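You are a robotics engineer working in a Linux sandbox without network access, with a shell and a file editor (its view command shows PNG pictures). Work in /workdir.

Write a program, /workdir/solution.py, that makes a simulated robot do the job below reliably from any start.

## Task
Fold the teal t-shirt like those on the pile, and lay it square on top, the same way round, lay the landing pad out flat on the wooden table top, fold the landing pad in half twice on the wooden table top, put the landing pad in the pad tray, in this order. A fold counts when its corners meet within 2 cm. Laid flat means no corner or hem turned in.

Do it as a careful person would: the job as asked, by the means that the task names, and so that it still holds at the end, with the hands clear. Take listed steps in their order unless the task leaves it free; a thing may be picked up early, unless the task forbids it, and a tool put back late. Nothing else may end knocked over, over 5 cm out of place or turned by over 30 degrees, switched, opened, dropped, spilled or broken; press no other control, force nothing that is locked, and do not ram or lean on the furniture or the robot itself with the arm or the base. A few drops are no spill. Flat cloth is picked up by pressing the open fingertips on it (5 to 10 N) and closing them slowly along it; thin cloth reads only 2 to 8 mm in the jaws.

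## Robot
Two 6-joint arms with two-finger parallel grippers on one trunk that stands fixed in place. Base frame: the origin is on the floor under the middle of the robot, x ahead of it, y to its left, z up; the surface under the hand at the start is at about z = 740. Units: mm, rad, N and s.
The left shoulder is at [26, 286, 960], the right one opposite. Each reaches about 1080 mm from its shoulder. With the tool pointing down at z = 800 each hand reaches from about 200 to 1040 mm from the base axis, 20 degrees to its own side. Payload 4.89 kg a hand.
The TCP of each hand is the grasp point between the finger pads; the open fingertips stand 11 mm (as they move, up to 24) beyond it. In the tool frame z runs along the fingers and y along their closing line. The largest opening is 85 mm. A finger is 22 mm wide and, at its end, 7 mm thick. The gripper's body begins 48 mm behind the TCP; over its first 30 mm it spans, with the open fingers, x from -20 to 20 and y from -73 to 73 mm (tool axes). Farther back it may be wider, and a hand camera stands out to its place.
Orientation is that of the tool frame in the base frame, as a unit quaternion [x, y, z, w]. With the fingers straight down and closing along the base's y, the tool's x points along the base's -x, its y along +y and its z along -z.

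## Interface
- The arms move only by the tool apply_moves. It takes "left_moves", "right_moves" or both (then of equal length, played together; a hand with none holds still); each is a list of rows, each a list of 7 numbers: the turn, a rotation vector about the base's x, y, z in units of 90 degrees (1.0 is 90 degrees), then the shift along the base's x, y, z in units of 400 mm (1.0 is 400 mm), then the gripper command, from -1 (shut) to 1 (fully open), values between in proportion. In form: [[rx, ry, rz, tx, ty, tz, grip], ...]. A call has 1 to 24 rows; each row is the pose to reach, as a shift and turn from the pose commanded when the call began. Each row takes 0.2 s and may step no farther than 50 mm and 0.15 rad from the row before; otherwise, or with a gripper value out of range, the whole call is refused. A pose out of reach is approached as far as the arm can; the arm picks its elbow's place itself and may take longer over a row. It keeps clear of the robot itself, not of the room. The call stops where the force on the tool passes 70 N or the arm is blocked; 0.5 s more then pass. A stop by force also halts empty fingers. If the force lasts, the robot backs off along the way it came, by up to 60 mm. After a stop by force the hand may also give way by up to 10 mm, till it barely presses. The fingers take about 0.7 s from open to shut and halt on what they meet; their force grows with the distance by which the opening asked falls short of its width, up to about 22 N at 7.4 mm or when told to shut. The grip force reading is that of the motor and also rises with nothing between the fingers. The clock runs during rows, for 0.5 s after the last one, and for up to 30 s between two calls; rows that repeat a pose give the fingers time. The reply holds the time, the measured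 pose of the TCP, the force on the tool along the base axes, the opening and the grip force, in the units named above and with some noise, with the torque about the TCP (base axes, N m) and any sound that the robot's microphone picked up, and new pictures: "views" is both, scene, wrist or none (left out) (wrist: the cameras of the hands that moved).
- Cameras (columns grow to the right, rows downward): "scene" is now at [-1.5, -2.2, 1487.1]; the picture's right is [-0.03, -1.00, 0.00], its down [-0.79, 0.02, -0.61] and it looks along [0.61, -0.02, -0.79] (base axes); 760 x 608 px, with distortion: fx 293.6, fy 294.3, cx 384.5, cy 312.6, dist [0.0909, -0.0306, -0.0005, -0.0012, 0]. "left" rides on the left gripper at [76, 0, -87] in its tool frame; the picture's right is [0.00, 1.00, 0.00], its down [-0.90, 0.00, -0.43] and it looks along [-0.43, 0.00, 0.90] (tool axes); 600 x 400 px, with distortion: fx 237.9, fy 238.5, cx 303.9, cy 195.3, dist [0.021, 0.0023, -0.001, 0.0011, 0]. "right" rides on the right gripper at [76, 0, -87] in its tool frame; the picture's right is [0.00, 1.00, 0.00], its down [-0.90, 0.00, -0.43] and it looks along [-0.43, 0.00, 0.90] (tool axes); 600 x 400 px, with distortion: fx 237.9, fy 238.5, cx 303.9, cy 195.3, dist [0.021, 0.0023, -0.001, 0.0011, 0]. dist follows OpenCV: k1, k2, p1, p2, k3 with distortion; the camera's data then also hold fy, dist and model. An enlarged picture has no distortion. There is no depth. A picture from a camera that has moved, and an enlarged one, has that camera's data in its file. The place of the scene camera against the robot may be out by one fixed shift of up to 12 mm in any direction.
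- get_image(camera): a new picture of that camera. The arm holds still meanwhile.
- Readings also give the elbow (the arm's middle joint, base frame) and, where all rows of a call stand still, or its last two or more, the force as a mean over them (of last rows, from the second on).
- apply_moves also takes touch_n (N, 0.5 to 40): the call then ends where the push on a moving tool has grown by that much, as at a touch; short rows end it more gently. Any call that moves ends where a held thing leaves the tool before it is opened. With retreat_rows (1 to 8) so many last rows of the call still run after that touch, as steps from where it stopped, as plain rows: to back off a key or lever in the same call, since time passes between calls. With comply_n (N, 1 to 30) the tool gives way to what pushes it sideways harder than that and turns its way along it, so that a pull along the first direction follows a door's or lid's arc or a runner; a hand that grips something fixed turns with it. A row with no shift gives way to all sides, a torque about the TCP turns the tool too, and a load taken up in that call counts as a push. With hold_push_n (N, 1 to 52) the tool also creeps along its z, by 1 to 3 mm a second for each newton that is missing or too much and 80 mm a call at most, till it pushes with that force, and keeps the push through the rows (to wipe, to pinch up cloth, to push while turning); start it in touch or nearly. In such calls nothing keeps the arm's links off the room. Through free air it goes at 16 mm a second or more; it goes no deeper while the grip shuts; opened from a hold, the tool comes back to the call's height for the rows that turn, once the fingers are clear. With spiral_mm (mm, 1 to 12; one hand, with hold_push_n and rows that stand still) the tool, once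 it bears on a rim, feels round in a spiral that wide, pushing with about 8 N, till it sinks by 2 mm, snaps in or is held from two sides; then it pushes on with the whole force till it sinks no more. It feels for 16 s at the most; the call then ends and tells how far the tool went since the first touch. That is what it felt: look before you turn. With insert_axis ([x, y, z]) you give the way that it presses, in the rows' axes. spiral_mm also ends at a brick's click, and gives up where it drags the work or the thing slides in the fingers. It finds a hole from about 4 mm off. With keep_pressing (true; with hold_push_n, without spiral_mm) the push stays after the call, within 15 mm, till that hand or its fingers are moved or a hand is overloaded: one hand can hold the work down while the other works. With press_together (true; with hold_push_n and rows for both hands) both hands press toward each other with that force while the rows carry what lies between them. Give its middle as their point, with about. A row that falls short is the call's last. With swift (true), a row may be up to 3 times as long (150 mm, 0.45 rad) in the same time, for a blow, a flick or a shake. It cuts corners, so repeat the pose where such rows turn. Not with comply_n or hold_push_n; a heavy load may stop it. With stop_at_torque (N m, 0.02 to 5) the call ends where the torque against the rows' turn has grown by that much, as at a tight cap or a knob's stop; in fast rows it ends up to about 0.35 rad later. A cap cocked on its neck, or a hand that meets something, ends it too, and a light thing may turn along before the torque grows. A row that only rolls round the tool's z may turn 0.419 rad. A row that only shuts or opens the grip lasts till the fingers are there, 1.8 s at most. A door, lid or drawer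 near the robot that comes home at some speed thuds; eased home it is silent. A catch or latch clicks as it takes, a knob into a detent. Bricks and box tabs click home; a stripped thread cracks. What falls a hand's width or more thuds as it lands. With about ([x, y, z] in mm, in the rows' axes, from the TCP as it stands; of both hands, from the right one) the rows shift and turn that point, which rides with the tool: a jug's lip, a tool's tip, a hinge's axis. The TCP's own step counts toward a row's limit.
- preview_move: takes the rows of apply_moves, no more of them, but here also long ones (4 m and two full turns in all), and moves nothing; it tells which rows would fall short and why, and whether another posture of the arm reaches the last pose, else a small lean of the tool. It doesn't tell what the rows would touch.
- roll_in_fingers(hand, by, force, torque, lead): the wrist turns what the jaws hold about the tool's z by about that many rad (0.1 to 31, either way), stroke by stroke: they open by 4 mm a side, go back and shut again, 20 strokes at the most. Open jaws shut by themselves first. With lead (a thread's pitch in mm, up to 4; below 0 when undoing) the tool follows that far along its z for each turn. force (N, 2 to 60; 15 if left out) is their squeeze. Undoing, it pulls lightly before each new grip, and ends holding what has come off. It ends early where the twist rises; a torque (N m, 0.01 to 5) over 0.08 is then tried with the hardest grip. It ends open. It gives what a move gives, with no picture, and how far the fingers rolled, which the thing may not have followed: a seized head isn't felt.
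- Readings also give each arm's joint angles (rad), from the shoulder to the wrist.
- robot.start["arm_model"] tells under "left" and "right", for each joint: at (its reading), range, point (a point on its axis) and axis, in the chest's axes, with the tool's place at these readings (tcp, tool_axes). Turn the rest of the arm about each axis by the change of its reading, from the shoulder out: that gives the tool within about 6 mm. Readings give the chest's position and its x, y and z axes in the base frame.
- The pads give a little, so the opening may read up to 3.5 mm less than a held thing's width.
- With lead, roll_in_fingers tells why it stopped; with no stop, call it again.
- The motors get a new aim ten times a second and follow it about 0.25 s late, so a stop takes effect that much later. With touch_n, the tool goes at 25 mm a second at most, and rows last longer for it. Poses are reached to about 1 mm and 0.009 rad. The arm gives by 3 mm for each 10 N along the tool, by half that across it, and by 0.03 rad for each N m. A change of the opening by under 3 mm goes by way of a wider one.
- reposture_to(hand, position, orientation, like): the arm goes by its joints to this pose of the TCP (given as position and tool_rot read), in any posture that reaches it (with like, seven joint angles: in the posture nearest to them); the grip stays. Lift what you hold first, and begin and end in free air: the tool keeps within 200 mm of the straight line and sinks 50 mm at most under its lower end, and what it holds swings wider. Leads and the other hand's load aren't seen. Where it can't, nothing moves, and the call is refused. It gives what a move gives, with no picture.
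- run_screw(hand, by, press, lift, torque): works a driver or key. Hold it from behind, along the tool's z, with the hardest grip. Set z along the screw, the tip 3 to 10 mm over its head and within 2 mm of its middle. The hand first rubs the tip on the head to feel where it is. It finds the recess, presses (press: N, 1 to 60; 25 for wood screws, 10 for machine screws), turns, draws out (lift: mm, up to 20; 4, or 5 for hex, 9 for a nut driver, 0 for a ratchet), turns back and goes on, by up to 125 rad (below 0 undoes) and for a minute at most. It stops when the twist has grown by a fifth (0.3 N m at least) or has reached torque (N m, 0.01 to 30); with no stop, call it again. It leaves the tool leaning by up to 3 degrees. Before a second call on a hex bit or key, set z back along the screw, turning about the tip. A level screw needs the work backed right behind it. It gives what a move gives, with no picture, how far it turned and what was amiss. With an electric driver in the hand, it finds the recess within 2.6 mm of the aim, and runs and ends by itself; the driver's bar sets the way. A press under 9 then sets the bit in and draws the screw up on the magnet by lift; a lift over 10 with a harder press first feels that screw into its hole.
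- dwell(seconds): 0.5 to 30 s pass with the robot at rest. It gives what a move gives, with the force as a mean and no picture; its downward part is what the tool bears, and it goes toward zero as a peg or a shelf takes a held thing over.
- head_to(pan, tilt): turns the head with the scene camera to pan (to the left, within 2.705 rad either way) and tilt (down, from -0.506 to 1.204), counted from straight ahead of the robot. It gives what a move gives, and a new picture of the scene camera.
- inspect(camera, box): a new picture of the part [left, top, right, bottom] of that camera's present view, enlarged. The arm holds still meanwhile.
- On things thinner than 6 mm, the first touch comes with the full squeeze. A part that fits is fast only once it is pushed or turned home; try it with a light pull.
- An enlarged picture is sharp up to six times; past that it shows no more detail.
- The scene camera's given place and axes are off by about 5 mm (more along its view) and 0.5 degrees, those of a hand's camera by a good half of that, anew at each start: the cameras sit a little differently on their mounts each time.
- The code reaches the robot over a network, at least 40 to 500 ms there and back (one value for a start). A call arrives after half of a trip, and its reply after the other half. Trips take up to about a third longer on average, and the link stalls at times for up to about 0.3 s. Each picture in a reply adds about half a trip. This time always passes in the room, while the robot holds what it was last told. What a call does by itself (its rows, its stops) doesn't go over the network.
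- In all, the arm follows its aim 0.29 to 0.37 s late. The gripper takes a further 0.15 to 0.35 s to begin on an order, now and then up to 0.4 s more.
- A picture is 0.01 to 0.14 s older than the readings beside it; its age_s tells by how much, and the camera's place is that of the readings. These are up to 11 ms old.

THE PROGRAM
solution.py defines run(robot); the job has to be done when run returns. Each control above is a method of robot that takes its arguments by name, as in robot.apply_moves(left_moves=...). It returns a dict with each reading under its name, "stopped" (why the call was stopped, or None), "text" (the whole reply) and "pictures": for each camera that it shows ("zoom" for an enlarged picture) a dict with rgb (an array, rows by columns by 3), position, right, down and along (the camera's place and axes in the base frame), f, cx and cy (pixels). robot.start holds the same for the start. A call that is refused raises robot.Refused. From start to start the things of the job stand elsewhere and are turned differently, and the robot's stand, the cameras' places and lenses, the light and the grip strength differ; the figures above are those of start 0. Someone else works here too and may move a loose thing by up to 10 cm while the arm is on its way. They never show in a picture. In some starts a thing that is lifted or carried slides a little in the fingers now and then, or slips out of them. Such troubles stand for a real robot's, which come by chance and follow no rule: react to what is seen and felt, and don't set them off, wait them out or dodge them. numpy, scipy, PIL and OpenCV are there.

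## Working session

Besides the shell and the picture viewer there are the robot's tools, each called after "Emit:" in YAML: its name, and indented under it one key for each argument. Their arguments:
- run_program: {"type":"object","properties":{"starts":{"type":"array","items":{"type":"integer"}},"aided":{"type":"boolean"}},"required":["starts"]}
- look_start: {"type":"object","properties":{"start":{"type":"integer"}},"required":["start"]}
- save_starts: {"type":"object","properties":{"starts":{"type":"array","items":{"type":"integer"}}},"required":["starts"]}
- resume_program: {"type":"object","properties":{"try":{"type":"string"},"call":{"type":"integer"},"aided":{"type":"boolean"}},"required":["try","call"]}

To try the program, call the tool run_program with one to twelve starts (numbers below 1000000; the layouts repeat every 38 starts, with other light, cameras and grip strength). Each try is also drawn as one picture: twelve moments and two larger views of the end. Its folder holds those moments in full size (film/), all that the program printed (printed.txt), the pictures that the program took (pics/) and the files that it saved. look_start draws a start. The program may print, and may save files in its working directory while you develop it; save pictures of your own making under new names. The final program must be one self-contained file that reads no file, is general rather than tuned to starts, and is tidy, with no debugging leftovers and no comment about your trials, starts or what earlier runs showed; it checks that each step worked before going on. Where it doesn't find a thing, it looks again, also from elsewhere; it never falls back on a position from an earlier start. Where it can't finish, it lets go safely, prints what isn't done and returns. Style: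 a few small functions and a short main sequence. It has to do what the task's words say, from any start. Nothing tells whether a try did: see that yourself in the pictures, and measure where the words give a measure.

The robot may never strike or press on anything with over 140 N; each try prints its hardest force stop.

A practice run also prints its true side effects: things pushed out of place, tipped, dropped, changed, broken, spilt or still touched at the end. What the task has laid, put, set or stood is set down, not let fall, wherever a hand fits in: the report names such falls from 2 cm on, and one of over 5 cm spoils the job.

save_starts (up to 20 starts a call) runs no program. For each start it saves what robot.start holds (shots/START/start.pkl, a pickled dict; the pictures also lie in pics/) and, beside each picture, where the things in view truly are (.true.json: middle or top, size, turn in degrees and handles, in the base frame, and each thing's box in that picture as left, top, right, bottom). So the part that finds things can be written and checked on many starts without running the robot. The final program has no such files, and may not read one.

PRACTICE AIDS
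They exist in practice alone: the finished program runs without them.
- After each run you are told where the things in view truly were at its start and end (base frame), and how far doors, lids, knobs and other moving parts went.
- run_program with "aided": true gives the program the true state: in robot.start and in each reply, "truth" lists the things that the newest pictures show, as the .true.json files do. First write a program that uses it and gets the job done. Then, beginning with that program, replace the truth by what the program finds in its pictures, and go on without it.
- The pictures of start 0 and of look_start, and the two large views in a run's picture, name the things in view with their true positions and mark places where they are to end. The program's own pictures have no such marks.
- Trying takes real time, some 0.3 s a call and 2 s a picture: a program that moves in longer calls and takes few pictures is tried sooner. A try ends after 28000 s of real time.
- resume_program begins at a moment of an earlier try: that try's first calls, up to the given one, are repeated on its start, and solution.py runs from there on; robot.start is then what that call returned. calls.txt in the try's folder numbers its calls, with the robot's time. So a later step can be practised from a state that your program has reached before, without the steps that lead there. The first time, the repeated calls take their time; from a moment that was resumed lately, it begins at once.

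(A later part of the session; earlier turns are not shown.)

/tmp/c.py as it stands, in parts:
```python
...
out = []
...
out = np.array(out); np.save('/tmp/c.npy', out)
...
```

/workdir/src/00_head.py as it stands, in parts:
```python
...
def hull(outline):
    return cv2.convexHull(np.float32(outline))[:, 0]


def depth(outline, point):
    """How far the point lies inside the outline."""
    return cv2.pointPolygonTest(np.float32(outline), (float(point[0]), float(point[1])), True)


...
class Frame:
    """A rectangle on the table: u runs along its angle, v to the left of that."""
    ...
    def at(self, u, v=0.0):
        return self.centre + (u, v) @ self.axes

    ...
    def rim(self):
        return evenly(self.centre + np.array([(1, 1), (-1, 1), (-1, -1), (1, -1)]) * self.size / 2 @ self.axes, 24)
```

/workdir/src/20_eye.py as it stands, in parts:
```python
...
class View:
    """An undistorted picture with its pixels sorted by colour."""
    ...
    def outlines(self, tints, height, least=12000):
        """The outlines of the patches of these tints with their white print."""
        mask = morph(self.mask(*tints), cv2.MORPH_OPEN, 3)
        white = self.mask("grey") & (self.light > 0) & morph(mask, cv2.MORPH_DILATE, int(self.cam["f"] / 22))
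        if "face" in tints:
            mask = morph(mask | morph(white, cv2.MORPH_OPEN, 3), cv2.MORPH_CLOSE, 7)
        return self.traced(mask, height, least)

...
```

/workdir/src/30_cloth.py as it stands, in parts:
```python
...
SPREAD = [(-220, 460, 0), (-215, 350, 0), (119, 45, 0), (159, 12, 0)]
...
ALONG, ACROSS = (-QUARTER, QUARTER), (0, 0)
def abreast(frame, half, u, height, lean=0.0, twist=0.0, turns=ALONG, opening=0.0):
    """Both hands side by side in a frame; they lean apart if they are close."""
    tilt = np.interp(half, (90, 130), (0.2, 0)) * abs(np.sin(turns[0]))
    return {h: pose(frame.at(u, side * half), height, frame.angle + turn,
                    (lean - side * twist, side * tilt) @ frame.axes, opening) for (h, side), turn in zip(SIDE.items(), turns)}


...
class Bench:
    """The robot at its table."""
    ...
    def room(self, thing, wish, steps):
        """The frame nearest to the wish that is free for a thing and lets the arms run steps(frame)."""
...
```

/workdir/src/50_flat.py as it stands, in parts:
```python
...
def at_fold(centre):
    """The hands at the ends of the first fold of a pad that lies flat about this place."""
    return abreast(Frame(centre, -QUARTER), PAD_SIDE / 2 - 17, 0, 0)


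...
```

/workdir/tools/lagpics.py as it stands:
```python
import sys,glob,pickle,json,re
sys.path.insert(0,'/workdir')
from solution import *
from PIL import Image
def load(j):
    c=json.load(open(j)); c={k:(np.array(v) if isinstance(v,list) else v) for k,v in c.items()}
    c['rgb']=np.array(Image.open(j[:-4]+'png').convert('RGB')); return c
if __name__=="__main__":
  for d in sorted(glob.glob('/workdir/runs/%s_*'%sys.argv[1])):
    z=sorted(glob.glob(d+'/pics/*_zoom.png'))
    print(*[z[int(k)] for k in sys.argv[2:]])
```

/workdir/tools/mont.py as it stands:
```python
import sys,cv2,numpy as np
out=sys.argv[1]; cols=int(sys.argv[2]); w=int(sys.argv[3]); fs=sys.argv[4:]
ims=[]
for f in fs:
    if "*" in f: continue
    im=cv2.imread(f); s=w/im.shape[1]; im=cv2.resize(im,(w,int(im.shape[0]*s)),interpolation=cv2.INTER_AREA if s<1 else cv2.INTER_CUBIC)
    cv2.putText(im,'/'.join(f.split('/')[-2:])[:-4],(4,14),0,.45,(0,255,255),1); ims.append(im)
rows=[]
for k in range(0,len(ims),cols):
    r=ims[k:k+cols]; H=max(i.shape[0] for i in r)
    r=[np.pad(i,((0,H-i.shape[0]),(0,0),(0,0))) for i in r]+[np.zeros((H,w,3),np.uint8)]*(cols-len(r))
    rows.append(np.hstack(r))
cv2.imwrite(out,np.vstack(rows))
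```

Emit:
run_program:
  starts: [1084,1097,1104,1078,1079,1081,1082,1083,1085,1086,1090,1092]

```text
start 1084: the program ran to its end; ended at 345 s after 167 calls; force stops 0; side effects: none; picture: runs/088_start1084/film.png
truly, at the start (base frame, mm): teal t-shirt middle [656.0, -150.0, 742.0], its own corners (two of the hem, then the upper outer ends) [[425.0, 17.0, 742.0], [425.0, -316.0, 742.0], [771.0, -402.0, 743.0], [771.0, 102.0, 743.0]], the middle of its top edge [859.0, -150.0, 742.0], 100% lying open; landing pad middle [541.0, 254.0, 740.0], its own corners [[359.0, 459.0, 729.0], [366.0, 78.0, 705.0], [717.0, 57.0, 753.0], [733.0, 437.0, 741.0]], 100% lying open; wooden table top top [755.0, -150.0, 740.0], turned -90.0 degrees; pad tray top [948.0, 284.0, 744.0], turned 108.0 degrees; pad tray middle [948.0, 284.0, 757.0], turned 108.0 degrees
truly, at the end (base frame, mm): teal t-shirt middle [590.0, -549.0, 794.0], its own corners (two of the hem, then the upper outer ends) [[683.0, -497.0, 786.0], [670.0, -606.0, 792.0], [641.0, -537.0, 787.0], [659.0, -604.0, 805.0]], the middle of its top edge [700.0, -563.0, 783.0], 29% lying open; landing pad middle [957.0, 302.0, 748.0], its own corners [[932.0, 173.0, 747.0], [924.0, 184.0, 745.0], [930.0, 180.0, 750.0], [929.0, 179.0, 748.0]], 27% lying open; wooden table top top [755.0, -150.0, 740.0], turned -90.0 degrees; pad tray top [948.0, 284.0, 744.0], turned 108.0 degrees; folded teal t-shirt middle [595.0, -555.0, 771.0], turned -89.0 degrees; folded teal t-shirt middle [605.0, -551.0, 750.0], turned -91.0 degrees
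The job is done.

start 1097: the program ran to its end; ended at 288 s after 163 calls; force stops 0; side effects: none; picture: runs/088_start1097/film.png
truly, at the start (base frame, mm): teal t-shirt middle [606.0, -100.0, 742.0], its own corners (two of the hem, then the upper outer ends) [[375.0, 67.0, 742.0], [375.0, -266.0, 742.0], [721.0, -352.0, 743.0], [721.0, 152.0, 743.0]], the middle of its top edge [809.0, -100.0, 742.0], 100% lying open; landing pad middle [487.0, 314.0, 739.0], its own corners [[309.0, 497.0, 700.0], [310.0, 116.0, 730.0], [684.0, 138.0, 749.0], [658.0, 518.0, 741.0]], 100% lying open; wooden table top top [705.0, -100.0, 740.0], turned -90.0 degrees; pad tray top [916.0, 462.0, 744.0], turned 106.0 degrees; folded teal t-shirt middle [545.0, -505.0, 771.0], turned -89.0 degrees; folded teal t-shirt middle [555.0, -501.0, 750.0], turned -91.0 degrees
truly, at the end (base frame, mm): teal t-shirt middle [537.0, -493.0, 795.0], its own corners (two of the hem, then the upper outer ends) [[616.0, -430.0, 785.0], [615.0, -531.0, 788.0], [589.0, -486.0, 787.0], [603.0, -546.0, 812.0]], the middle of its top edge [647.0, -488.0, 783.0], 28% lying open; landing pad middle [928.0, 470.0, 749.0], its own corners [[900.0, 340.0, 745.0], [890.0, 353.0, 745.0], [899.0, 352.0, 749.0], [895.0, 351.0, 748.0]], 27% lying open; wooden table top top [705.0, -100.0, 740.0], turned -90.0 degrees; pad tray top [916.0, 462.0, 744.0], turned 106.0 degrees; folded teal t-shirt middle [545.0, -506.0, 771.0], turned -89.0 degrees; folded teal t-shirt middle [555.0, -501.0, 750.0], turned -91.0 degrees
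The job is done.

start 1104: the program ran to its end; ended at 294 s after 158 calls; force stops 0; side effects: none; picture: runs/088_start1104/film.png
truly, at the start (base frame, mm): teal t-shirt middle [506.0, -150.0, 742.0], its own corners (two of the hem, then the upper outer ends) [[275.0, 17.0, 742.0], [275.0, -317.0, 742.0], [621.0, -402.0, 743.0], [621.0, 102.0, 743.0]], the middle of its top edge [709.0, -150.0, 742.0], 100% lying open; landing pad middle [399.0, 246.0, 740.0], its own corners [[210.0, 445.0, 731.0], [207.0, 63.0, 728.0], [581.0, 54.0, 747.0], [586.0, 435.0, 741.0]], 100% lying open; wooden table top top [605.0, -150.0, 740.0], turned -90.0 degrees; pad tray top [803.0, 288.0, 744.0], turned -163.0 degrees; pad tray middle [803.0, 288.0, 757.0], turned -163.0 degrees
truly, at the end (base frame, mm): teal t-shirt middle [439.0, -541.0, 795.0], its own corners (two of the hem, then the upper outer ends) [[537.0, -475.0, 783.0], [522.0, -584.0, 789.0], [480.0, -536.0, 786.0], [481.0, -606.0, 803.0]], the middle of its top edge [549.0, -539.0, 783.0], 27% lying open; landing pad middle [812.0, 300.0, 749.0], its own corners [[788.0, 169.0, 748.0], [780.0, 182.0, 745.0], [782.0, 178.0, 750.0], [780.0, 180.0, 748.0]], 27% lying open; wooden table top top [605.0, -150.0, 740.0], turned -90.0 degrees; pad tray top [803.0, 288.0, 744.0], turned -163.0 degrees; folded teal t-shirt middle [445.0, -555.0, 771.0], turned -89.0 degrees; folded teal t-shirt middle [455.0, -551.0, 750.0], turned -91.0 degrees
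The job is done.

start 1078: the program ran to its end; ended at 398 s after 204 calls; force stops 0; side effects: none; picture: runs/088_start1078/film.png
truly, at the start (base frame, mm): teal t-shirt middle [556.0, -100.0, 742.0], its own corners (two of the hem, then the upper outer ends) [[325.0, 67.0, 742.0], [325.0, -266.0, 742.0], [671.0, -352.0, 743.0], [671.0, 153.0, 743.0]], the middle of its top edge [759.0, -100.0, 742.0], 100% lying open; landing pad middle [453.0, 269.0, 755.0], its own corners [[346.0, 383.0, 754.0], [343.0, 173.0, 741.0], [559.0, 177.0, 741.0], [557.0, 369.0, 741.0]], 35% lying open; wooden table top top [655.0, -100.0, 740.0], turned -90.0 degrees; pad tray top [738.0, 490.0, 744.0], turned -5.0 degrees; pad tray middle [738.0, 490.0, 757.0], turned -5.0 degrees
truly, at the end (base frame, mm): teal t-shirt middle [495.0, -499.0, 794.0], its own corners (two of the hem, then the upper outer ends) [[583.0, -444.0, 787.0], [582.0, -531.0, 788.0], [563.0, -501.0, 791.0], [572.0, -533.0, 797.0]], the middle of its top edge [605.0, -511.0, 783.0], 29% lying open; landing pad middle [749.0, 504.0, 749.0], its own corners [[671.0, 401.0, 747.0], [677.0, 414.0, 745.0], [667.0, 407.0, 749.0], [666.0, 407.0, 747.0]], 27% lying open; wooden table top top [655.0, -100.0, 740.0], turned -90.0 degrees; pad tray top [738.0, 490.0, 744.0], turned -5.0 degrees; folded teal t-shirt middle [495.0, -506.0, 771.0], turned -89.0 degrees; folded teal t-shirt middle [505.0, -500.0, 750.0], turned -91.0 degrees; pad tray middle [738.0, 490.0, 757.0], turned -5.0 degrees
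The job is done.

start 1079: the program ran to its end; ended at 430 s after 206 calls; force stops 0; side effects: none; picture: runs/088_start1079/film.png
truly, at the start (base frame, mm): teal t-shirt middle [506.0, -200.0, 742.0], its own corners (two of the hem, then the upper outer ends) [[275.0, -33.0, 742.0], [275.0, -366.0, 742.0], [621.0, -452.0, 743.0], [621.0, 52.0, 743.0]], the middle of its top edge [709.0, -200.0, 742.0], 100% lying open; landing pad middle [403.0, 169.0, 755.0], its own corners [[296.0, 283.0, 754.0], [293.0, 73.0, 741.0], [509.0, 77.0, 741.0], [507.0, 268.0, 741.0]], 35% lying open; wooden table top top [605.0, -200.0, 740.0], turned -90.0 degrees; pad tray top [763.0, 272.0, 744.0], turned -51.0 degrees; pad tray middle [763.0, 272.0, 757.0], turned -51.0 degrees
truly, at the end (base frame, mm): teal t-shirt middle [438.0, -604.0, 795.0], its own corners (two of the hem, then the upper outer ends) [[543.0, -560.0, 786.0], [510.0, -641.0, 802.0], [495.0, -595.0, 789.0], [473.0, -669.0, 800.0]], the middle of its top edge [550.0, -617.0, 785.0], 28% lying open; landing pad middle [771.0, 294.0, 749.0], its own corners [[642.0, 317.0, 747.0], [655.0, 321.0, 745.0], [651.0, 321.0, 750.0], [648.0, 325.0, 748.0]], 27% lying open; wooden table top top [605.0, -200.0, 740.0], turned -90.0 degrees; pad tray top [763.0, 272.0, 744.0], turned -51.0 degrees; folded teal t-shirt middle [445.0, -605.0, 771.0], turned -89.0 degrees; folded teal t-shirt middle [455.0, -601.0, 750.0], turned -91.0 degrees
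The job is done.

start 1081: the program ran to its end; ended at 391 s after 174 calls; force stops 0; side effects: none; picture: runs/088_start1081/film.png
truly, at the start (base frame, mm): teal t-shirt middle [606.0, -250.0, 742.0], its own corners (two of the hem, then the upper outer ends) [[375.0, -83.0, 742.0], [375.0, -416.0, 742.0], [721.0, -502.0, 743.0], [721.0, 3.0, 743.0]], the middle of its top edge [809.0, -250.0, 742.0], 100% lying open; landing pad middle [519.0, 167.0, 741.0], its own corners [[302.0, 335.0, 730.0], [353.0, -43.0, 741.0], [728.0, 4.0, 745.0], [675.0, 382.0, 741.0]], 100% lying open; wooden table top top [705.0, -250.0, 740.0], turned -90.0 degrees; pad tray top [859.0, 388.0, 744.0], turned -175.0 degrees; folded teal t-shirt middle [545.0, -654.0, 771.0], turned -89.0 degrees; folded teal t-shirt middle [555.0, -650.0, 750.0], turned -91.0 degrees
truly, at the end (base frame, mm): teal t-shirt middle [543.0, -650.0, 794.0], its own corners (two of the hem, then the upper outer ends) [[651.0, -609.0, 784.0], [626.0, -698.0, 790.0], [589.0, -634.0, 787.0], [579.0, -713.0, 803.0]], the middle of its top edge [656.0, -660.0, 783.0], 27% lying open; landing pad middle [853.0, 399.0, 749.0], its own corners [[776.0, 293.0, 747.0], [778.0, 307.0, 745.0], [771.0, 301.0, 749.0], [773.0, 301.0, 748.0]], 27% lying open; wooden table top top [705.0, -250.0, 740.0], turned -90.0 degrees; pad tray top [859.0, 388.0, 744.0], turned -175.0 degrees; folded teal t-shirt middle [545.0, -655.0, 771.0], turned -89.0 degrees; folded teal t-shirt middle [555.0, -650.0, 750.0], turned -91.0 degrees
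hang_out: the pad's corners were not free
The job is done.

start 1082: the program ran to its end; ended at 305 s after 159 calls; force stops 0; side effects: none; picture: runs/088_start1082/film.png
truly, at the start (base frame, mm): teal t-shirt middle [556.0, -200.0, 742.0], its own corners (two of the hem, then the upper outer ends) [[325.0, -33.0, 742.0], [325.0, -366.0, 742.0], [671.0, -452.0, 743.0], [671.0, 52.0, 743.0]], the middle of its top edge [759.0, -200.0, 742.0], 100% lying open; landing pad middle [455.0, 206.0, 740.0], its own corners [[254.0, 378.0, 711.0], [284.0, 0.0, 741.0], [660.0, 39.0, 751.0], [616.0, 418.0, 741.0]], 100% lying open; wooden table top top [655.0, -200.0, 740.0], turned -90.0 degrees; pad tray top [842.0, 227.0, 744.0], turned 170.0 degrees; pad tray middle [842.0, 227.0, 757.0], turned 170.0 degrees
truly, at the end (base frame, mm): teal t-shirt middle [493.0, -608.0, 795.0], its own corners (two of the hem, then the upper outer ends) [[582.0, -564.0, 783.0], [582.0, -633.0, 786.0], [539.0, -590.0, 787.0], [572.0, -631.0, 793.0]], the middle of its top edge [604.0, -611.0, 783.0], 28% lying open; landing pad middle [860.0, 241.0, 749.0], its own corners [[772.0, 142.0, 746.0], [770.0, 158.0, 745.0], [774.0, 151.0, 750.0], [772.0, 151.0, 748.0]], 27% lying open; wooden table top top [655.0, -200.0, 740.0], turned -90.0 degrees; pad tray top [842.0, 227.0, 744.0], turned 170.0 degrees; folded teal t-shirt middle [495.0, -605.0, 771.0], turned -89.0 degrees; folded teal t-shirt middle [505.0, -601.0, 750.0], turned -91.0 degrees
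The job is done.

start 1083: the program ran to its end; ended at 327 s after 185 calls; force stops 0; side effects: none; picture: runs/088_start1083/film.png
truly, at the start (base frame, mm): teal t-shirt middle [556.0, -200.0, 742.0], its own corners (two of the hem, then the upper outer ends) [[325.0, -33.0, 742.0], [325.0, -366.0, 742.0], [671.0, -452.0, 743.0], [671.0, 53.0, 743.0]], the middle of its top edge [759.0, -200.0, 742.0], 100% lying open; landing pad middle [436.0, 222.0, 739.0], its own corners [[263.0, 419.0, 707.0], [267.0, 39.0, 705.0], [619.0, 32.0, 748.0], [620.0, 413.0, 741.0]], 100% lying open; wooden table top top [655.0, -200.0, 740.0], turned -90.0 degrees; pad tray top [800.0, 388.0, 744.0], turned 163.0 degrees; pad tray middle [800.0, 388.0, 757.0], turned 163.0 degrees; folded teal t-shirt middle [495.0, -604.0, 771.0], turned -89.0 degrees; folded teal t-shirt middle [505.0, -600.0, 750.0], turned -91.0 degrees
truly, at the end (base frame, mm): teal t-shirt middle [493.0, -596.0, 796.0], its own corners (two of the hem, then the upper outer ends) [[594.0, -548.0, 787.0], [560.0, -626.0, 800.0], [553.0, -633.0, 792.0], [542.0, -652.0, 807.0]], the middle of its top edge [603.0, -591.0, 783.0], 27% lying open; landing pad middle [822.0, 406.0, 749.0], its own corners [[724.0, 322.0, 748.0], [724.0, 334.0, 745.0], [725.0, 329.0, 750.0], [724.0, 330.0, 749.0]], 26% lying open; wooden table top top [655.0, -200.0, 740.0], turned -90.0 degrees; pad tray top [799.0, 390.0, 744.0], turned 163.0 degrees; folded teal t-shirt middle [495.0, -605.0, 771.0], turned -89.0 degrees; folded teal t-shirt middle [505.0, -600.0, 750.0], turned -91.0 degrees; pad tray middle [799.0, 390.0, 757.0], turned 163.0 degrees
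hang_out: the pad's corners were not free
hang_out: the pad's corners were not free
The job is done.

start 1085: the program ran to its end; ended at 335 s after 183 calls; force stops 0; side effects: none; picture: runs/088_start1085/film.png
truly, at the start (base frame, mm): teal t-shirt middle [506.0, -150.0, 742.0], its own corners (two of the hem, then the upper outer ends) [[275.0, 17.0, 742.0], [275.0, -316.0, 742.0], [621.0, -402.0, 743.0], [621.0, 102.0, 743.0]], the middle of its top edge [709.0, -150.0, 742.0], 100% lying open; landing pad middle [377.0, 263.0, 738.0], its own corners [[212.0, 471.0, 710.0], [222.0, 92.0, 684.0], [548.0, 63.0, 750.0], [571.0, 443.0, 741.0]], 98% lying open; wooden table top top [605.0, -150.0, 740.0], turned -90.0 degrees; pad tray top [746.0, 440.0, 744.0], turned -15.0 degrees; pad tray middle [746.0, 440.0, 757.0], turned -15.0 degrees
truly, at the end (base frame, mm): teal t-shirt middle [443.0, -546.0, 795.0], its own corners (two of the hem, then the upper outer ends) [[541.0, -496.0, 783.0], [507.0, -576.0, 783.0], [502.0, -543.0, 793.0], [505.0, -605.0, 809.0]], the middle of its top edge [552.0, -572.0, 783.0], 28% lying open; landing pad middle [739.0, 454.0, 749.0], its own corners [[626.0, 391.0, 747.0], [631.0, 395.0, 745.0], [628.0, 396.0, 750.0], [628.0, 401.0, 748.0]], 27% lying open; wooden table top top [605.0, -150.0, 740.0], turned -90.0 degrees; pad tray top [746.0, 440.0, 744.0], turned -15.0 degrees; folded teal t-shirt middle [445.0, -555.0, 771.0], turned -89.0 degrees; folded teal t-shirt middle [455.0, -551.0, 750.0], turned -91.0 degrees; pad tray middle [746.0, 440.0, 757.0], turned -15.0 degrees
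hang_out: the pad's corners were not free
hang_out: the pad's corners were not free
The job is done.

start 1086: the program ran to its end; ended at 317 s after 170 calls; force stops 0; side effects: none; picture: runs/088_start1086/film.png
truly, at the start (base frame, mm): teal t-shirt middle [656.0, -250.0, 742.0], its own corners (two of the hem, then the upper outer ends) [[425.0, -83.0, 742.0], [425.0, -416.0, 742.0], [771.0, -502.0, 743.0], [771.0, 2.0, 743.0]], the middle of its top edge [859.0, -250.0, 742.0], 100% lying open; landing pad middle [545.0, 165.0, 739.0], its own corners [[396.0, 399.0, 741.0], [366.0, 26.0, 683.0], [683.0, -59.0, 753.0], [765.0, 313.0, 741.0]], 100% lying open; wooden table top top [755.0, -250.0, 740.0], turned -90.0 degrees; pad tray top [905.0, 350.0, 744.0], turned 34.0 degrees; pad tray middle [905.0, 350.0, 757.0], turned 34.0 degrees
truly, at the end (base frame, mm): teal t-shirt middle [589.0, -657.0, 794.0], its own corners (two of the hem, then the upper outer ends) [[696.0, -595.0, 783.0], [674.0, -718.0, 789.0], [649.0, -711.0, 791.0], [648.0, -703.0, 811.0]], the middle of its top edge [697.0, -669.0, 783.0], 28% lying open; landing pad middle [921.0, 348.0, 749.0], its own corners [[791.0, 338.0, 748.0], [799.0, 346.0, 745.0], [794.0, 343.0, 750.0], [796.0, 346.0, 748.0]], 27% lying open; wooden table top top [755.0, -250.0, 740.0], turned -90.0 degrees; pad tray top [906.0, 350.0, 744.0], turned 34.0 degrees; folded teal t-shirt middle [595.0, -655.0, 771.0], turned -89.0 degrees; folded teal t-shirt middle [605.0, -651.0, 750.0], turned -91.0 degrees
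hang_out: an arm was held up
The job is done.

start 1090: the program ran to its end; ended at 286 s after 162 calls; force stops 0; side effects: none; picture: runs/088_start1090/film.png
truly, at the start (base frame, mm): teal t-shirt middle [656.0, -150.0, 742.0], its own corners (two of the hem, then the upper outer ends) [[425.0, 17.0, 742.0], [425.0, -316.0, 742.0], [771.0, -402.0, 743.0], [771.0, 102.0, 743.0]], the middle of its top edge [859.0, -150.0, 742.0], 100% lying open; landing pad middle [526.0, 272.0, 737.0], its own corners [[388.0, 513.0, 741.0], [364.0, 145.0, 656.0], [652.0, 39.0, 741.0], [752.0, 408.0, 741.0]], 98% lying open; wooden table top top [755.0, -150.0, 740.0], turned -90.0 degrees; pad tray top [966.0, 351.0, 744.0], turned 84.0 degrees; folded teal t-shirt middle [595.0, -555.0, 771.0], turned -89.0 degrees; folded teal t-shirt middle [605.0, -551.0, 750.0], turned -91.0 degrees
truly, at the end (base frame, mm): teal t-shirt middle [589.0, -550.0, 795.0], its own corners (two of the hem, then the upper outer ends) [[694.0, -502.0, 783.0], [668.0, -587.0, 800.0], [635.0, -537.0, 786.0], [635.0, -605.0, 801.0]], the middle of its top edge [697.0, -553.0, 783.0], 27% lying open; landing pad middle [980.0, 357.0, 748.0], its own corners [[900.0, 253.0, 746.0], [899.0, 268.0, 745.0], [903.0, 258.0, 749.0], [898.0, 262.0, 748.0]], 27% lying open; wooden table top top [755.0, -150.0, 740.0], turned -90.0 degrees; pad tray top [966.0, 351.0, 744.0], turned 84.0 degrees; folded teal t-shirt middle [595.0, -555.0, 771.0], turned -89.0 degrees; folded teal t-shirt middle [605.0, -551.0, 750.0], turned -91.0 degrees
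The job is done.

start 1092: the program ran to its end; ended at 928 s after 507 calls; force stops 0; side effects: none; picture: runs/088_start1092/film.png
truly, at the start (base frame, mm): teal t-shirt middle [606.0, -200.0, 742.0], its own corners (two of the hem, then the upper outer ends) [[375.0, -33.0, 742.0], [375.0, -366.0, 742.0], [721.0, -452.0, 743.0], [721.0, 53.0, 743.0]], the middle of its top edge [809.0, -200.0, 742.0], 100% lying open; landing pad middle [503.0, 169.0, 755.0], its own corners [[396.0, 283.0, 754.0], [393.0, 73.0, 741.0], [609.0, 77.0, 741.0], [607.0, 269.0, 741.0]], 35% lying open; wooden table top top [705.0, -200.0, 740.0], turned -90.0 degrees; pad tray top [810.0, 267.0, 744.0], turned -20.0 degrees; pad tray middle [810.0, 267.0, 757.0], turned -20.0 degrees; folded teal t-shirt middle [545.0, -604.0, 771.0], turned -89.0 degrees; folded teal t-shirt middle [555.0, -600.0, 750.0], turned -91.0 degrees
truly, at the end (base frame, mm): teal t-shirt middle [542.0, -603.0, 796.0], its own corners (two of the hem, then the upper outer ends) [[634.0, -535.0, 783.0], [634.0, -653.0, 784.0], [589.0, -591.0, 787.0], [597.0, -662.0, 809.0]], the middle of its top edge [648.0, -601.0, 783.0], 27% lying open; landing pad middle [622.0, -108.0, 741.0], its own corners [[445.0, 98.0, 743.0], [461.0, -238.0, 741.0], [790.0, -310.0, 741.0], [819.0, 68.0, 741.0]], 100% lying open; wooden table top top [705.0, -200.0, 740.0], turned -90.0 degrees; pad tray top [810.0, 267.0, 744.0], turned -20.0 degrees; folded teal t-shirt middle [545.0, -605.0, 771.0], turned -89.0 degrees; folded teal t-shirt middle [555.0, -600.0, 750.0], turned -91.0 degrees
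hang_out: there is no room for the pad
spread_out: an arm was held up
hang_out: the pad's corners were not free
lay_flat: the pad does not lie flat
lay_flat: the pad does not lie flat
fold_pad: the pad does not lie flat
Gave up, as the pad does not lie flat. Not done: lay out and fold the landing pad; put it in the tray.
```

```bash
cd /workdir; cp -r src old/src088; cp solution.py old/solution088.py; d=runs/088_start1092; python3 - <<'EOF'
import sys; sys.path.insert(0,'/workdir/tools')
from lagpics import *
z=sorted(glob.glob('/workdir/runs/088_start1092/pics/*_zoom.json'))[33:]
keep=[];prev=0;last=-9
for j in z:
    f=json.load(open(j))['f']; n=int(j.split('/')[-1][:3])
    if f>600 and prev<600:
        if n-last>3: keep.append(j[:-4]+'png')
        last=n
    prev=f
open('/tmp/k.txt','w').write(' '.join(keep)); print(len(keep))
EOF
python3 tools/mont.py my/m.png 6 320 $(cat /tmp/k.txt)
```

```text
33
```

View /workdir/my/m.png

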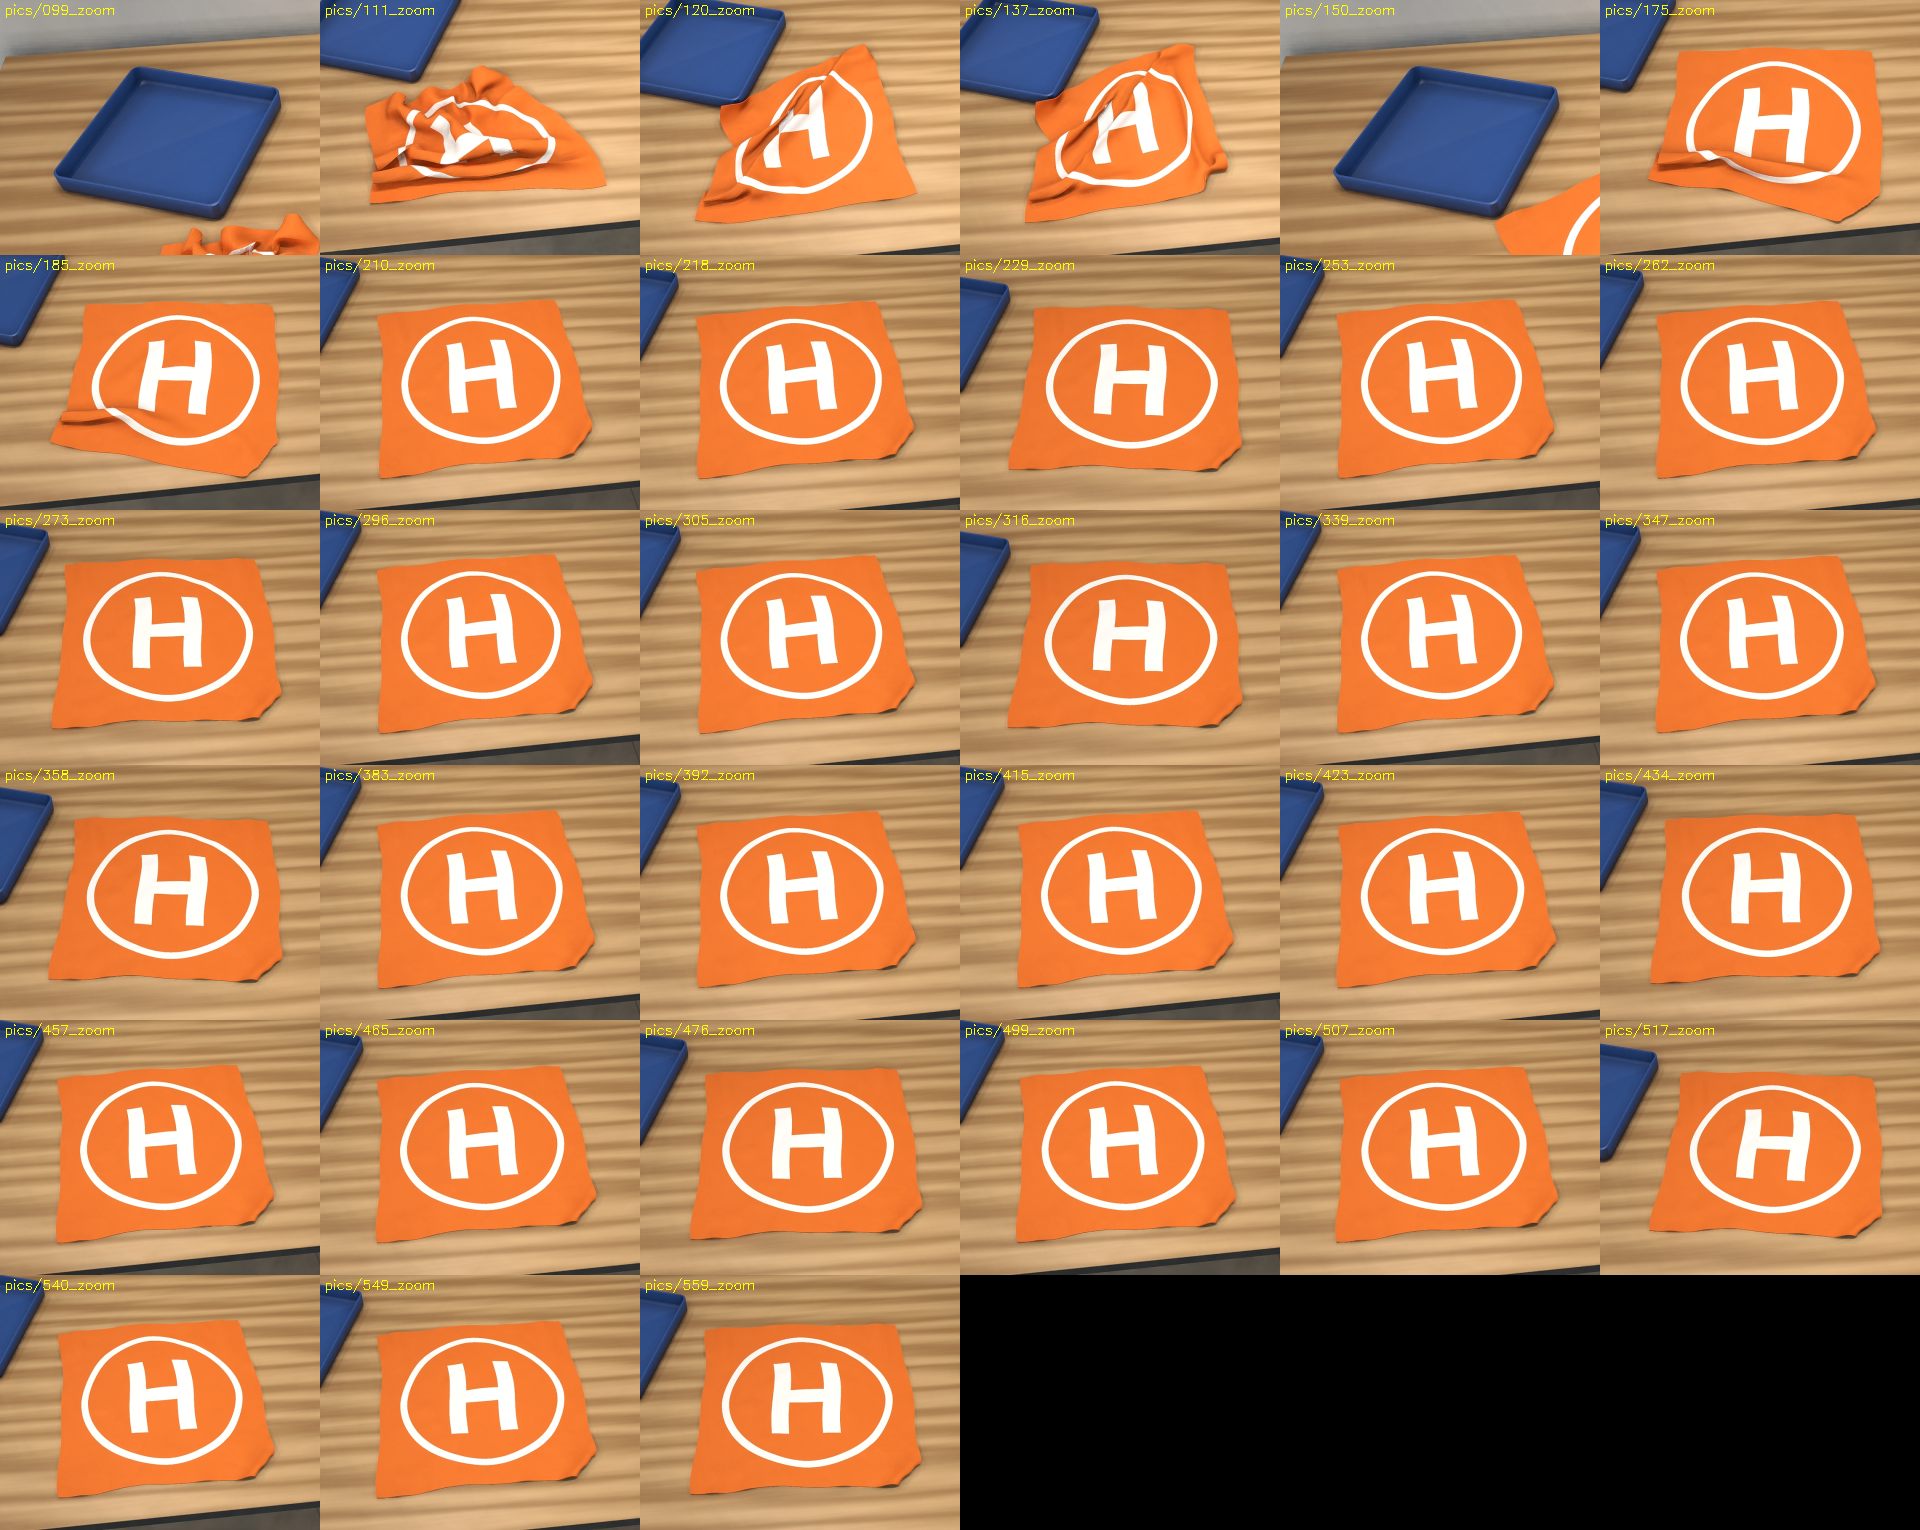

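```bash
cd /workdir; cat > tools/room2.py <<'EOF'
import sys,time; sys.path.insert(0,'/workdir/tools')
from lagpics import *
def bench_of(d):
    z=sorted(glob.glob(d+'/pics/*_zoom.json')); b=Bench.__new__(Bench); b.seen={}
    v=View(load(z[6])); b.table=hull(np.vstack(v.outlines(['wood'],0)))
    b.seen['tray']=View(load(z[8])).outlines(['blue'],25)[0]
    b.seen['pile']=View(load(z[14])).outlines(['teal'],34)[-1]
    os_=View(load(z[14])).outlines(['teal'],34); b.seen['pile']=min(os_,key=lambda o:o[:,1].mean())
    return b
if __name__=="__main__":
  for d in ['088_start1092','088_start1079','088_start1078','087_start1065','087_start1069','087_start1075','082_start213','082_start217','082_start222']:
    b=bench_of('/workdir/runs/'+d); out=[]
    for half in (150,170):
      for ang in (-1.3,):
        t=time.time()
        try:
            f=b.room('pad',Frame((560,-30),ang,(400,400)),lambda f:[abreast(f,half,*p,turns=ACROSS) for p in SPREAD]+[abreast(f,190,215,3,turns=ACROSS),at_fold(f.at(40))]); out.append((f.centre.tolist(),round(f.angle,2),round(time.time()-t,1)))
        except Failed: out.append((None,round(time.time()-t,1)))
    print(d,b.table.min(0).round(),b.seen['pile'].mean(0).round(),out,flush=True)
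EOF
timeout 280 python3 tools/room2.py
```

```text
088_start1092 [ 314. -995.] [ 540. -606.] [(None, 6.8), (None, 6.4)]
088_start1079 [  224. -1007.] [ 435. -605.] [([500.0, -120.0], -1.3, 0.1), ([500.0, -120.0], -1.3, 0.1)]
088_start1078 [ 270. -883.] [ 489. -509.] [([560.0, -30.0], -1.3, 0.1), ([560.0, -30.0], -1.3, 0.0)]
087_start1065 [  177. -1040.] [ 385. -656.] [([560.0, -60.0], -1.3, 0.0), ([560.0, -60.0], -1.3, 0.1)]
087_start1069 [  268. -1039.] [ 490. -656.] [([560.0, -120.0], -0.7, 7.1), ([560.0, -120.0], -0.7, 6.7)]
087_start1075 [  319. -1008.] [ 539. -654.] [([590.0, -30.0], -1.3, 4.4), ([590.0, -30.0], -1.15, 4.3)]
082_start213 [  232. -1061.] [ 436. -657.] [([560.0, -30.0], -1.3, 0.0), ([560.0, -30.0], -1.3, 0.0)]
082_start217 [ 256. -949.] [ 489. -556.] [([560.0, -30.0], -1.3, 0.0), ([560.0, -30.0], -1.3, 0.0)]
082_start222 [ 365. -944.] [ 590. -554.] [([620.0, 30.0], -1.3, 5.2), ([650.0, 30.0], -0.85, 7.3)]
```

```bash
cd /workdir; sed -i 's/,at_fold(f.at(40))\]/]/; s/for half in (150,170)/for half in (130,170)/' tools/room2.py; timeout 280 python3 tools/room2.py; grep -h "STEP hang_out" runs/082_start{191,195,213,217,222}/log.txt runs/080_start180/log.txt| cut -c1-170
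```

```text
088_start1092 [ 314. -995.] [ 540. -606.] [([560.0, -60.0], -1.75, 3.2), (None, 6.0)]
088_start1079 [  224. -1007.] [ 435. -605.] [([500.0, -120.0], -1.3, 0.0), ([500.0, -120.0], -1.3, 0.0)]
088_start1078 [ 270. -883.] [ 489. -509.] [([560.0, -30.0], -1.3, 0.0), ([560.0, -30.0], -1.3, 0.0)]
087_start1065 [  177. -1040.] [ 385. -656.] [([560.0, -60.0], -1.3, 0.0), ([560.0, -60.0], -1.3, 0.0)]
087_start1069 [  268. -1039.] [ 490. -656.] [([560.0, -60.0], -1.75, 4.6), ([560.0, -120.0], -0.7, 6.5)]
087_start1075 [  319. -1008.] [ 539. -654.] [([560.0, -30.0], -1.6, 0.4), ([590.0, -30.0], -1.15, 4.2)]
082_start213 [  232. -1061.] [ 436. -657.] [([560.0, -30.0], -1.3, 0.0), ([560.0, -30.0], -1.3, 0.0)]
082_start217 [ 256. -949.] [ 489. -556.] [([560.0, -30.0], -1.3, 0.0), ([560.0, -30.0], -1.3, 0.0)]
082_start222 [ 365. -944.] [ 590. -554.] [([620.0, 30.0], -1.45, 0.1), ([650.0, 30.0], -0.85, 6.4)]
STEP hang_out t=203 [574,-34] -0.02 size [381,378] sides [373,375,371,374] diag [532,523] turn -0.0 top 8 open 1.00 ok
STEP hang_out t=248 [520,-105] 0.11 size [375,371] sides [373,364,366,358] diag [521,513] turn 0.1 top 17 open 0.97 ok
STEP hang_out t=319 [574,-119] -0.02 size [383,379] sides [365,373,376,379] diag [531,525] turn -0.0 top 18 open 1.00 ok
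STEP hang_out t=201 [561,-38] 0.29 size [380,380] sides [371,370,377,379] diag [539,519] turn 0.3 top 8 open 1.00 ok
STEP hang_out t=261 [572,-34] -0.02 size [382,378] sides [376,367,373,377] diag [532,524] turn -0.0 top 8 open 1.00 ok
STEP hang_out t=334 [571,-34] 0.00 size [384,379] sides [376,370,377,380] diag [537,526] turn 0.0 top 8 open 1.00 ok
STEP hang_out t=230 [557,-36] 0.29 size [373,378] sides [367,368,339,353] diag [496,513] turn 0.3 top 18 open 0.99 ok
STEP hang_out t=297 [558,-45] -0.03 size [387,377] sides [376,379,370,372] diag [535,524] turn -0.0 top 7 open 1.00 ok
STEP hang_out t=213 [616,16] 0.26 size [382,377] sides [368,374,371,373] diag [529,521] turn 0.3 top 8 open 1.00 ok
STEP hang_out t=273 [633,-31] -0.00 size [384,379] sides [375,374,375,380] diag [532,531] turn 0.0 top 5 open 1.00 okgrep: runs/080_start180/log.txt: No such file or directory
```

```bash
cd /workdir; cat > tools/room3.py <<'EOF'
import sys; sys.path.insert(0,'/workdir/tools')
from room2 import *
for d in ['088_start1092','087_start1069','087_start1075','082_start222']:
    b=bench_of('/workdir/runs/'+d); others=[hull(o) for o in b.seen.values()]
    for half in (145,170):
        res=[]
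        for x,y,t in itertools.product(range(-60,121,30),range(-240,91,30),range(-300,301,75)):
            f=Frame((560+x,-30+y),-1.3+t/500,(400,400)); r=f.rim()
            mt=min(depth(b.table,p) for p in r); mo=min(-10-depth(o,p) for o in others for p in r)
            if min(mt,mo)>-35 and all(map(feasible,[abreast(f,half,*p,turns=ACROSS) for p in SPREAD]+[abreast(f,190,215,3,turns=ACROSS),at_fold(f.at(40))])):
                res.append((round(min(mt,mo)),round(mt),round(mo),560+x,y-30,round(f.angle,2)))
        print(d,half,sorted(res)[::-1][:5],flush=True)
EOF
timeout 200 python3 tools/room3.py
```

```text
088_start1092 145 [(-4, -4, -4, 590, -90, -0.85), (-5, -5, 39, 590, -120, -0.7), (-5, -5, 16, 590, -90, -0.7), (-5, -5, -5, 590, -60, -0.7), (-7, -7, 5, 530, -90, -1.45)]
088_start1092 170 [(-4, -4, -4, 590, -90, -0.85), (-5, -5, 39, 590, -120, -0.7), (-5, -5, 16, 590, -90, -0.7), (-5, -5, -5, 590, -60, -0.7), (-21, -4, -21, 590, -60, -0.85)]
087_start1069 145 [(14, 14, 36, 560, -150, -0.7), (12, 14, 12, 560, -120, -0.7), (-3, 40, -3, 530, -90, -1.45), (-7, 44, -7, 590, -120, -0.7), (-9, 54, -9, 530, -60, -1.6)]
087_start1069 170 [(14, 14, 36, 560, -150, -0.7), (12, 14, 12, 560, -120, -0.7), (-7, 44, -7, 590, -120, -0.7), (-11, 14, -11, 560, -90, -0.7), (-11, -9, -11, 530, -120, -1.0)]
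087_start1075 145 [(35, 35, 67, 560, -60, -1.6), (34, 34, 39, 560, -30, -1.6), (23, 23, 61, 620, -60, -0.7), (22, 22, 38, 620, -30, -0.7), (18, 23, 18, 620, -30, -0.85)]
087_start1075 170 [(23, 23, 61, 620, -60, -0.7), (22, 22, 38, 620, -30, -0.7), (18, 23, 18, 620, -30, -0.85), (16, 22, 16, 620, 0, -0.7), (2, 11, 2, 590, -30, -1.15)]
082_start222 145 [(32, 32, 38, 620, 30, -1.45), (10, 10, 14, 620, 30, -1.3), (8, 32, 8, 620, 60, -1.45), (5, 5, 52, 650, 0, -0.7), (5, 5, 29, 650, 30, -0.7)]
082_start222 170 [(5, 5, 52, 650, 0, -0.7), (5, 5, 29, 650, 30, -0.7), (5, 5, 8, 650, 60, -0.7), (5, 5, 5, 650, 30, -0.85), (-6, -6, -5, 620, 30, -1.15)]
```

```bash
cd /workdir; python3 - <<'EOF'
from PIL import Image
ims=[]
for n,box in ((137,(.62,.45,.92,.85)),(175,(.62,.58,.92,.98)),(210,(.62,.5,.92,.9)),(559,(.64,.5,.94,.9))):
    im=Image.open('runs/088_start1092/pics/%d_zoom.png'%n); w,h=im.size
    ims.append(im.crop((box[0]*w,box[1]*h,box[2]*w,box[3]*h)).resize((420,440),Image.BICUBIC))
m=Image.new('RGB',(1680,440))
for i,im in enumerate(ims): m.paste(im,(420*i,0))
m.save('my/m.png')
EOF
cat dev/padonly.py; ls runs | grep 080_ | tr '\n' ' '
```

```text
def dump(bench):
    a = bench.arms
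    o = bench.find("t-shirt", 3); c = o.mean(0); p = bench.seen["pile"].mean(0)
    a.go({"right": pose(c, 100, 0, opening=48)}, {"right": pose(c, 0, 0, opening=48)})
    now = a.at("right"); a.play([{"right": moved(now, opening=x)} for x in (48, 0, 0)], hold_push_n=7.5)
    a.go({"right": pose(c + (0, -100), 330)}, {"right": pose(p + (0, -200), 330)}, {"right": pose(p + (0, -200), 300, opening=60)}, pace=46)
    del bench.seen["t-shirt"]

def snap(bench, name, places, height=10):
    bench.eye.look(places, height); bench.arms.robot.keep(name)

def run(robot):
    bench = Bench(Spy(robot))
    try:
        survey(bench); dump(bench); trial(bench)
    except Exception as e:
        print("Gave up", traceback.format_exc()[-600:] if not isinstance(e, Failed) else e)

STARTS = [76, 78, 79, 80, 83, 84, 85, 86, 88, 89, 92, 98]
VAR = STARTS.index(K) if K in STARTS else 0

def hand_snap(bench, name, hands=HANDS, box=(100, 30, 500, 330)):
    for h in hands:
        bench.eye.robot.inspect(camera=h, box=list(box)); bench.arms.robot.keep(name + "_" + h)

def true_corners(bench):
    return np.array(bench.arms.robot.truth["landing pad"]["own_corners"])


def trial(bench, first=True):
    pad = attempt(1, fold_pad, bench, iter([first]))
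    tray = attempt(2, put_in_tray, bench, pad)
    attempt(2, even_corners, bench, tray.angle + 2.5 * QUARTER, TRAY_FLOOR)
    bench.find("pad", 10); bench.arms.robot.keep("end")

def note(bench, tag, f, pic=True):
    arms = bench.arms
    bench.eye.look(Frame(f.centre, f.angle, (380, 260)).rim(), 40)
    if pic: arms.robot.keep(tag)
    c = true_corners(bench)
    print("STEP", tag, I(f.local(c[:, :2])), I(c[:, 2] - 740), "d03", I(np.r_[f.local(c[0, :2]) - f.local(c[3, :2]), c[0, 2] - c[3, 2]]), "d12", I(np.r_[f.local(c[1, :2]) - f.local(c[2, :2]), c[1, 2] - c[2, 2]]), arms.opening("left"), arms.opening("right"), "T %.1f" % arms.tension(), "top", arms.robot.truth["landing pad"]["top_z"] - 740)

080_start152 080_start153 080_start157 080_start158 080_start163 080_start166 080_start167 080_start175 080_start182 080_start183 080_start188 080_start189 
```

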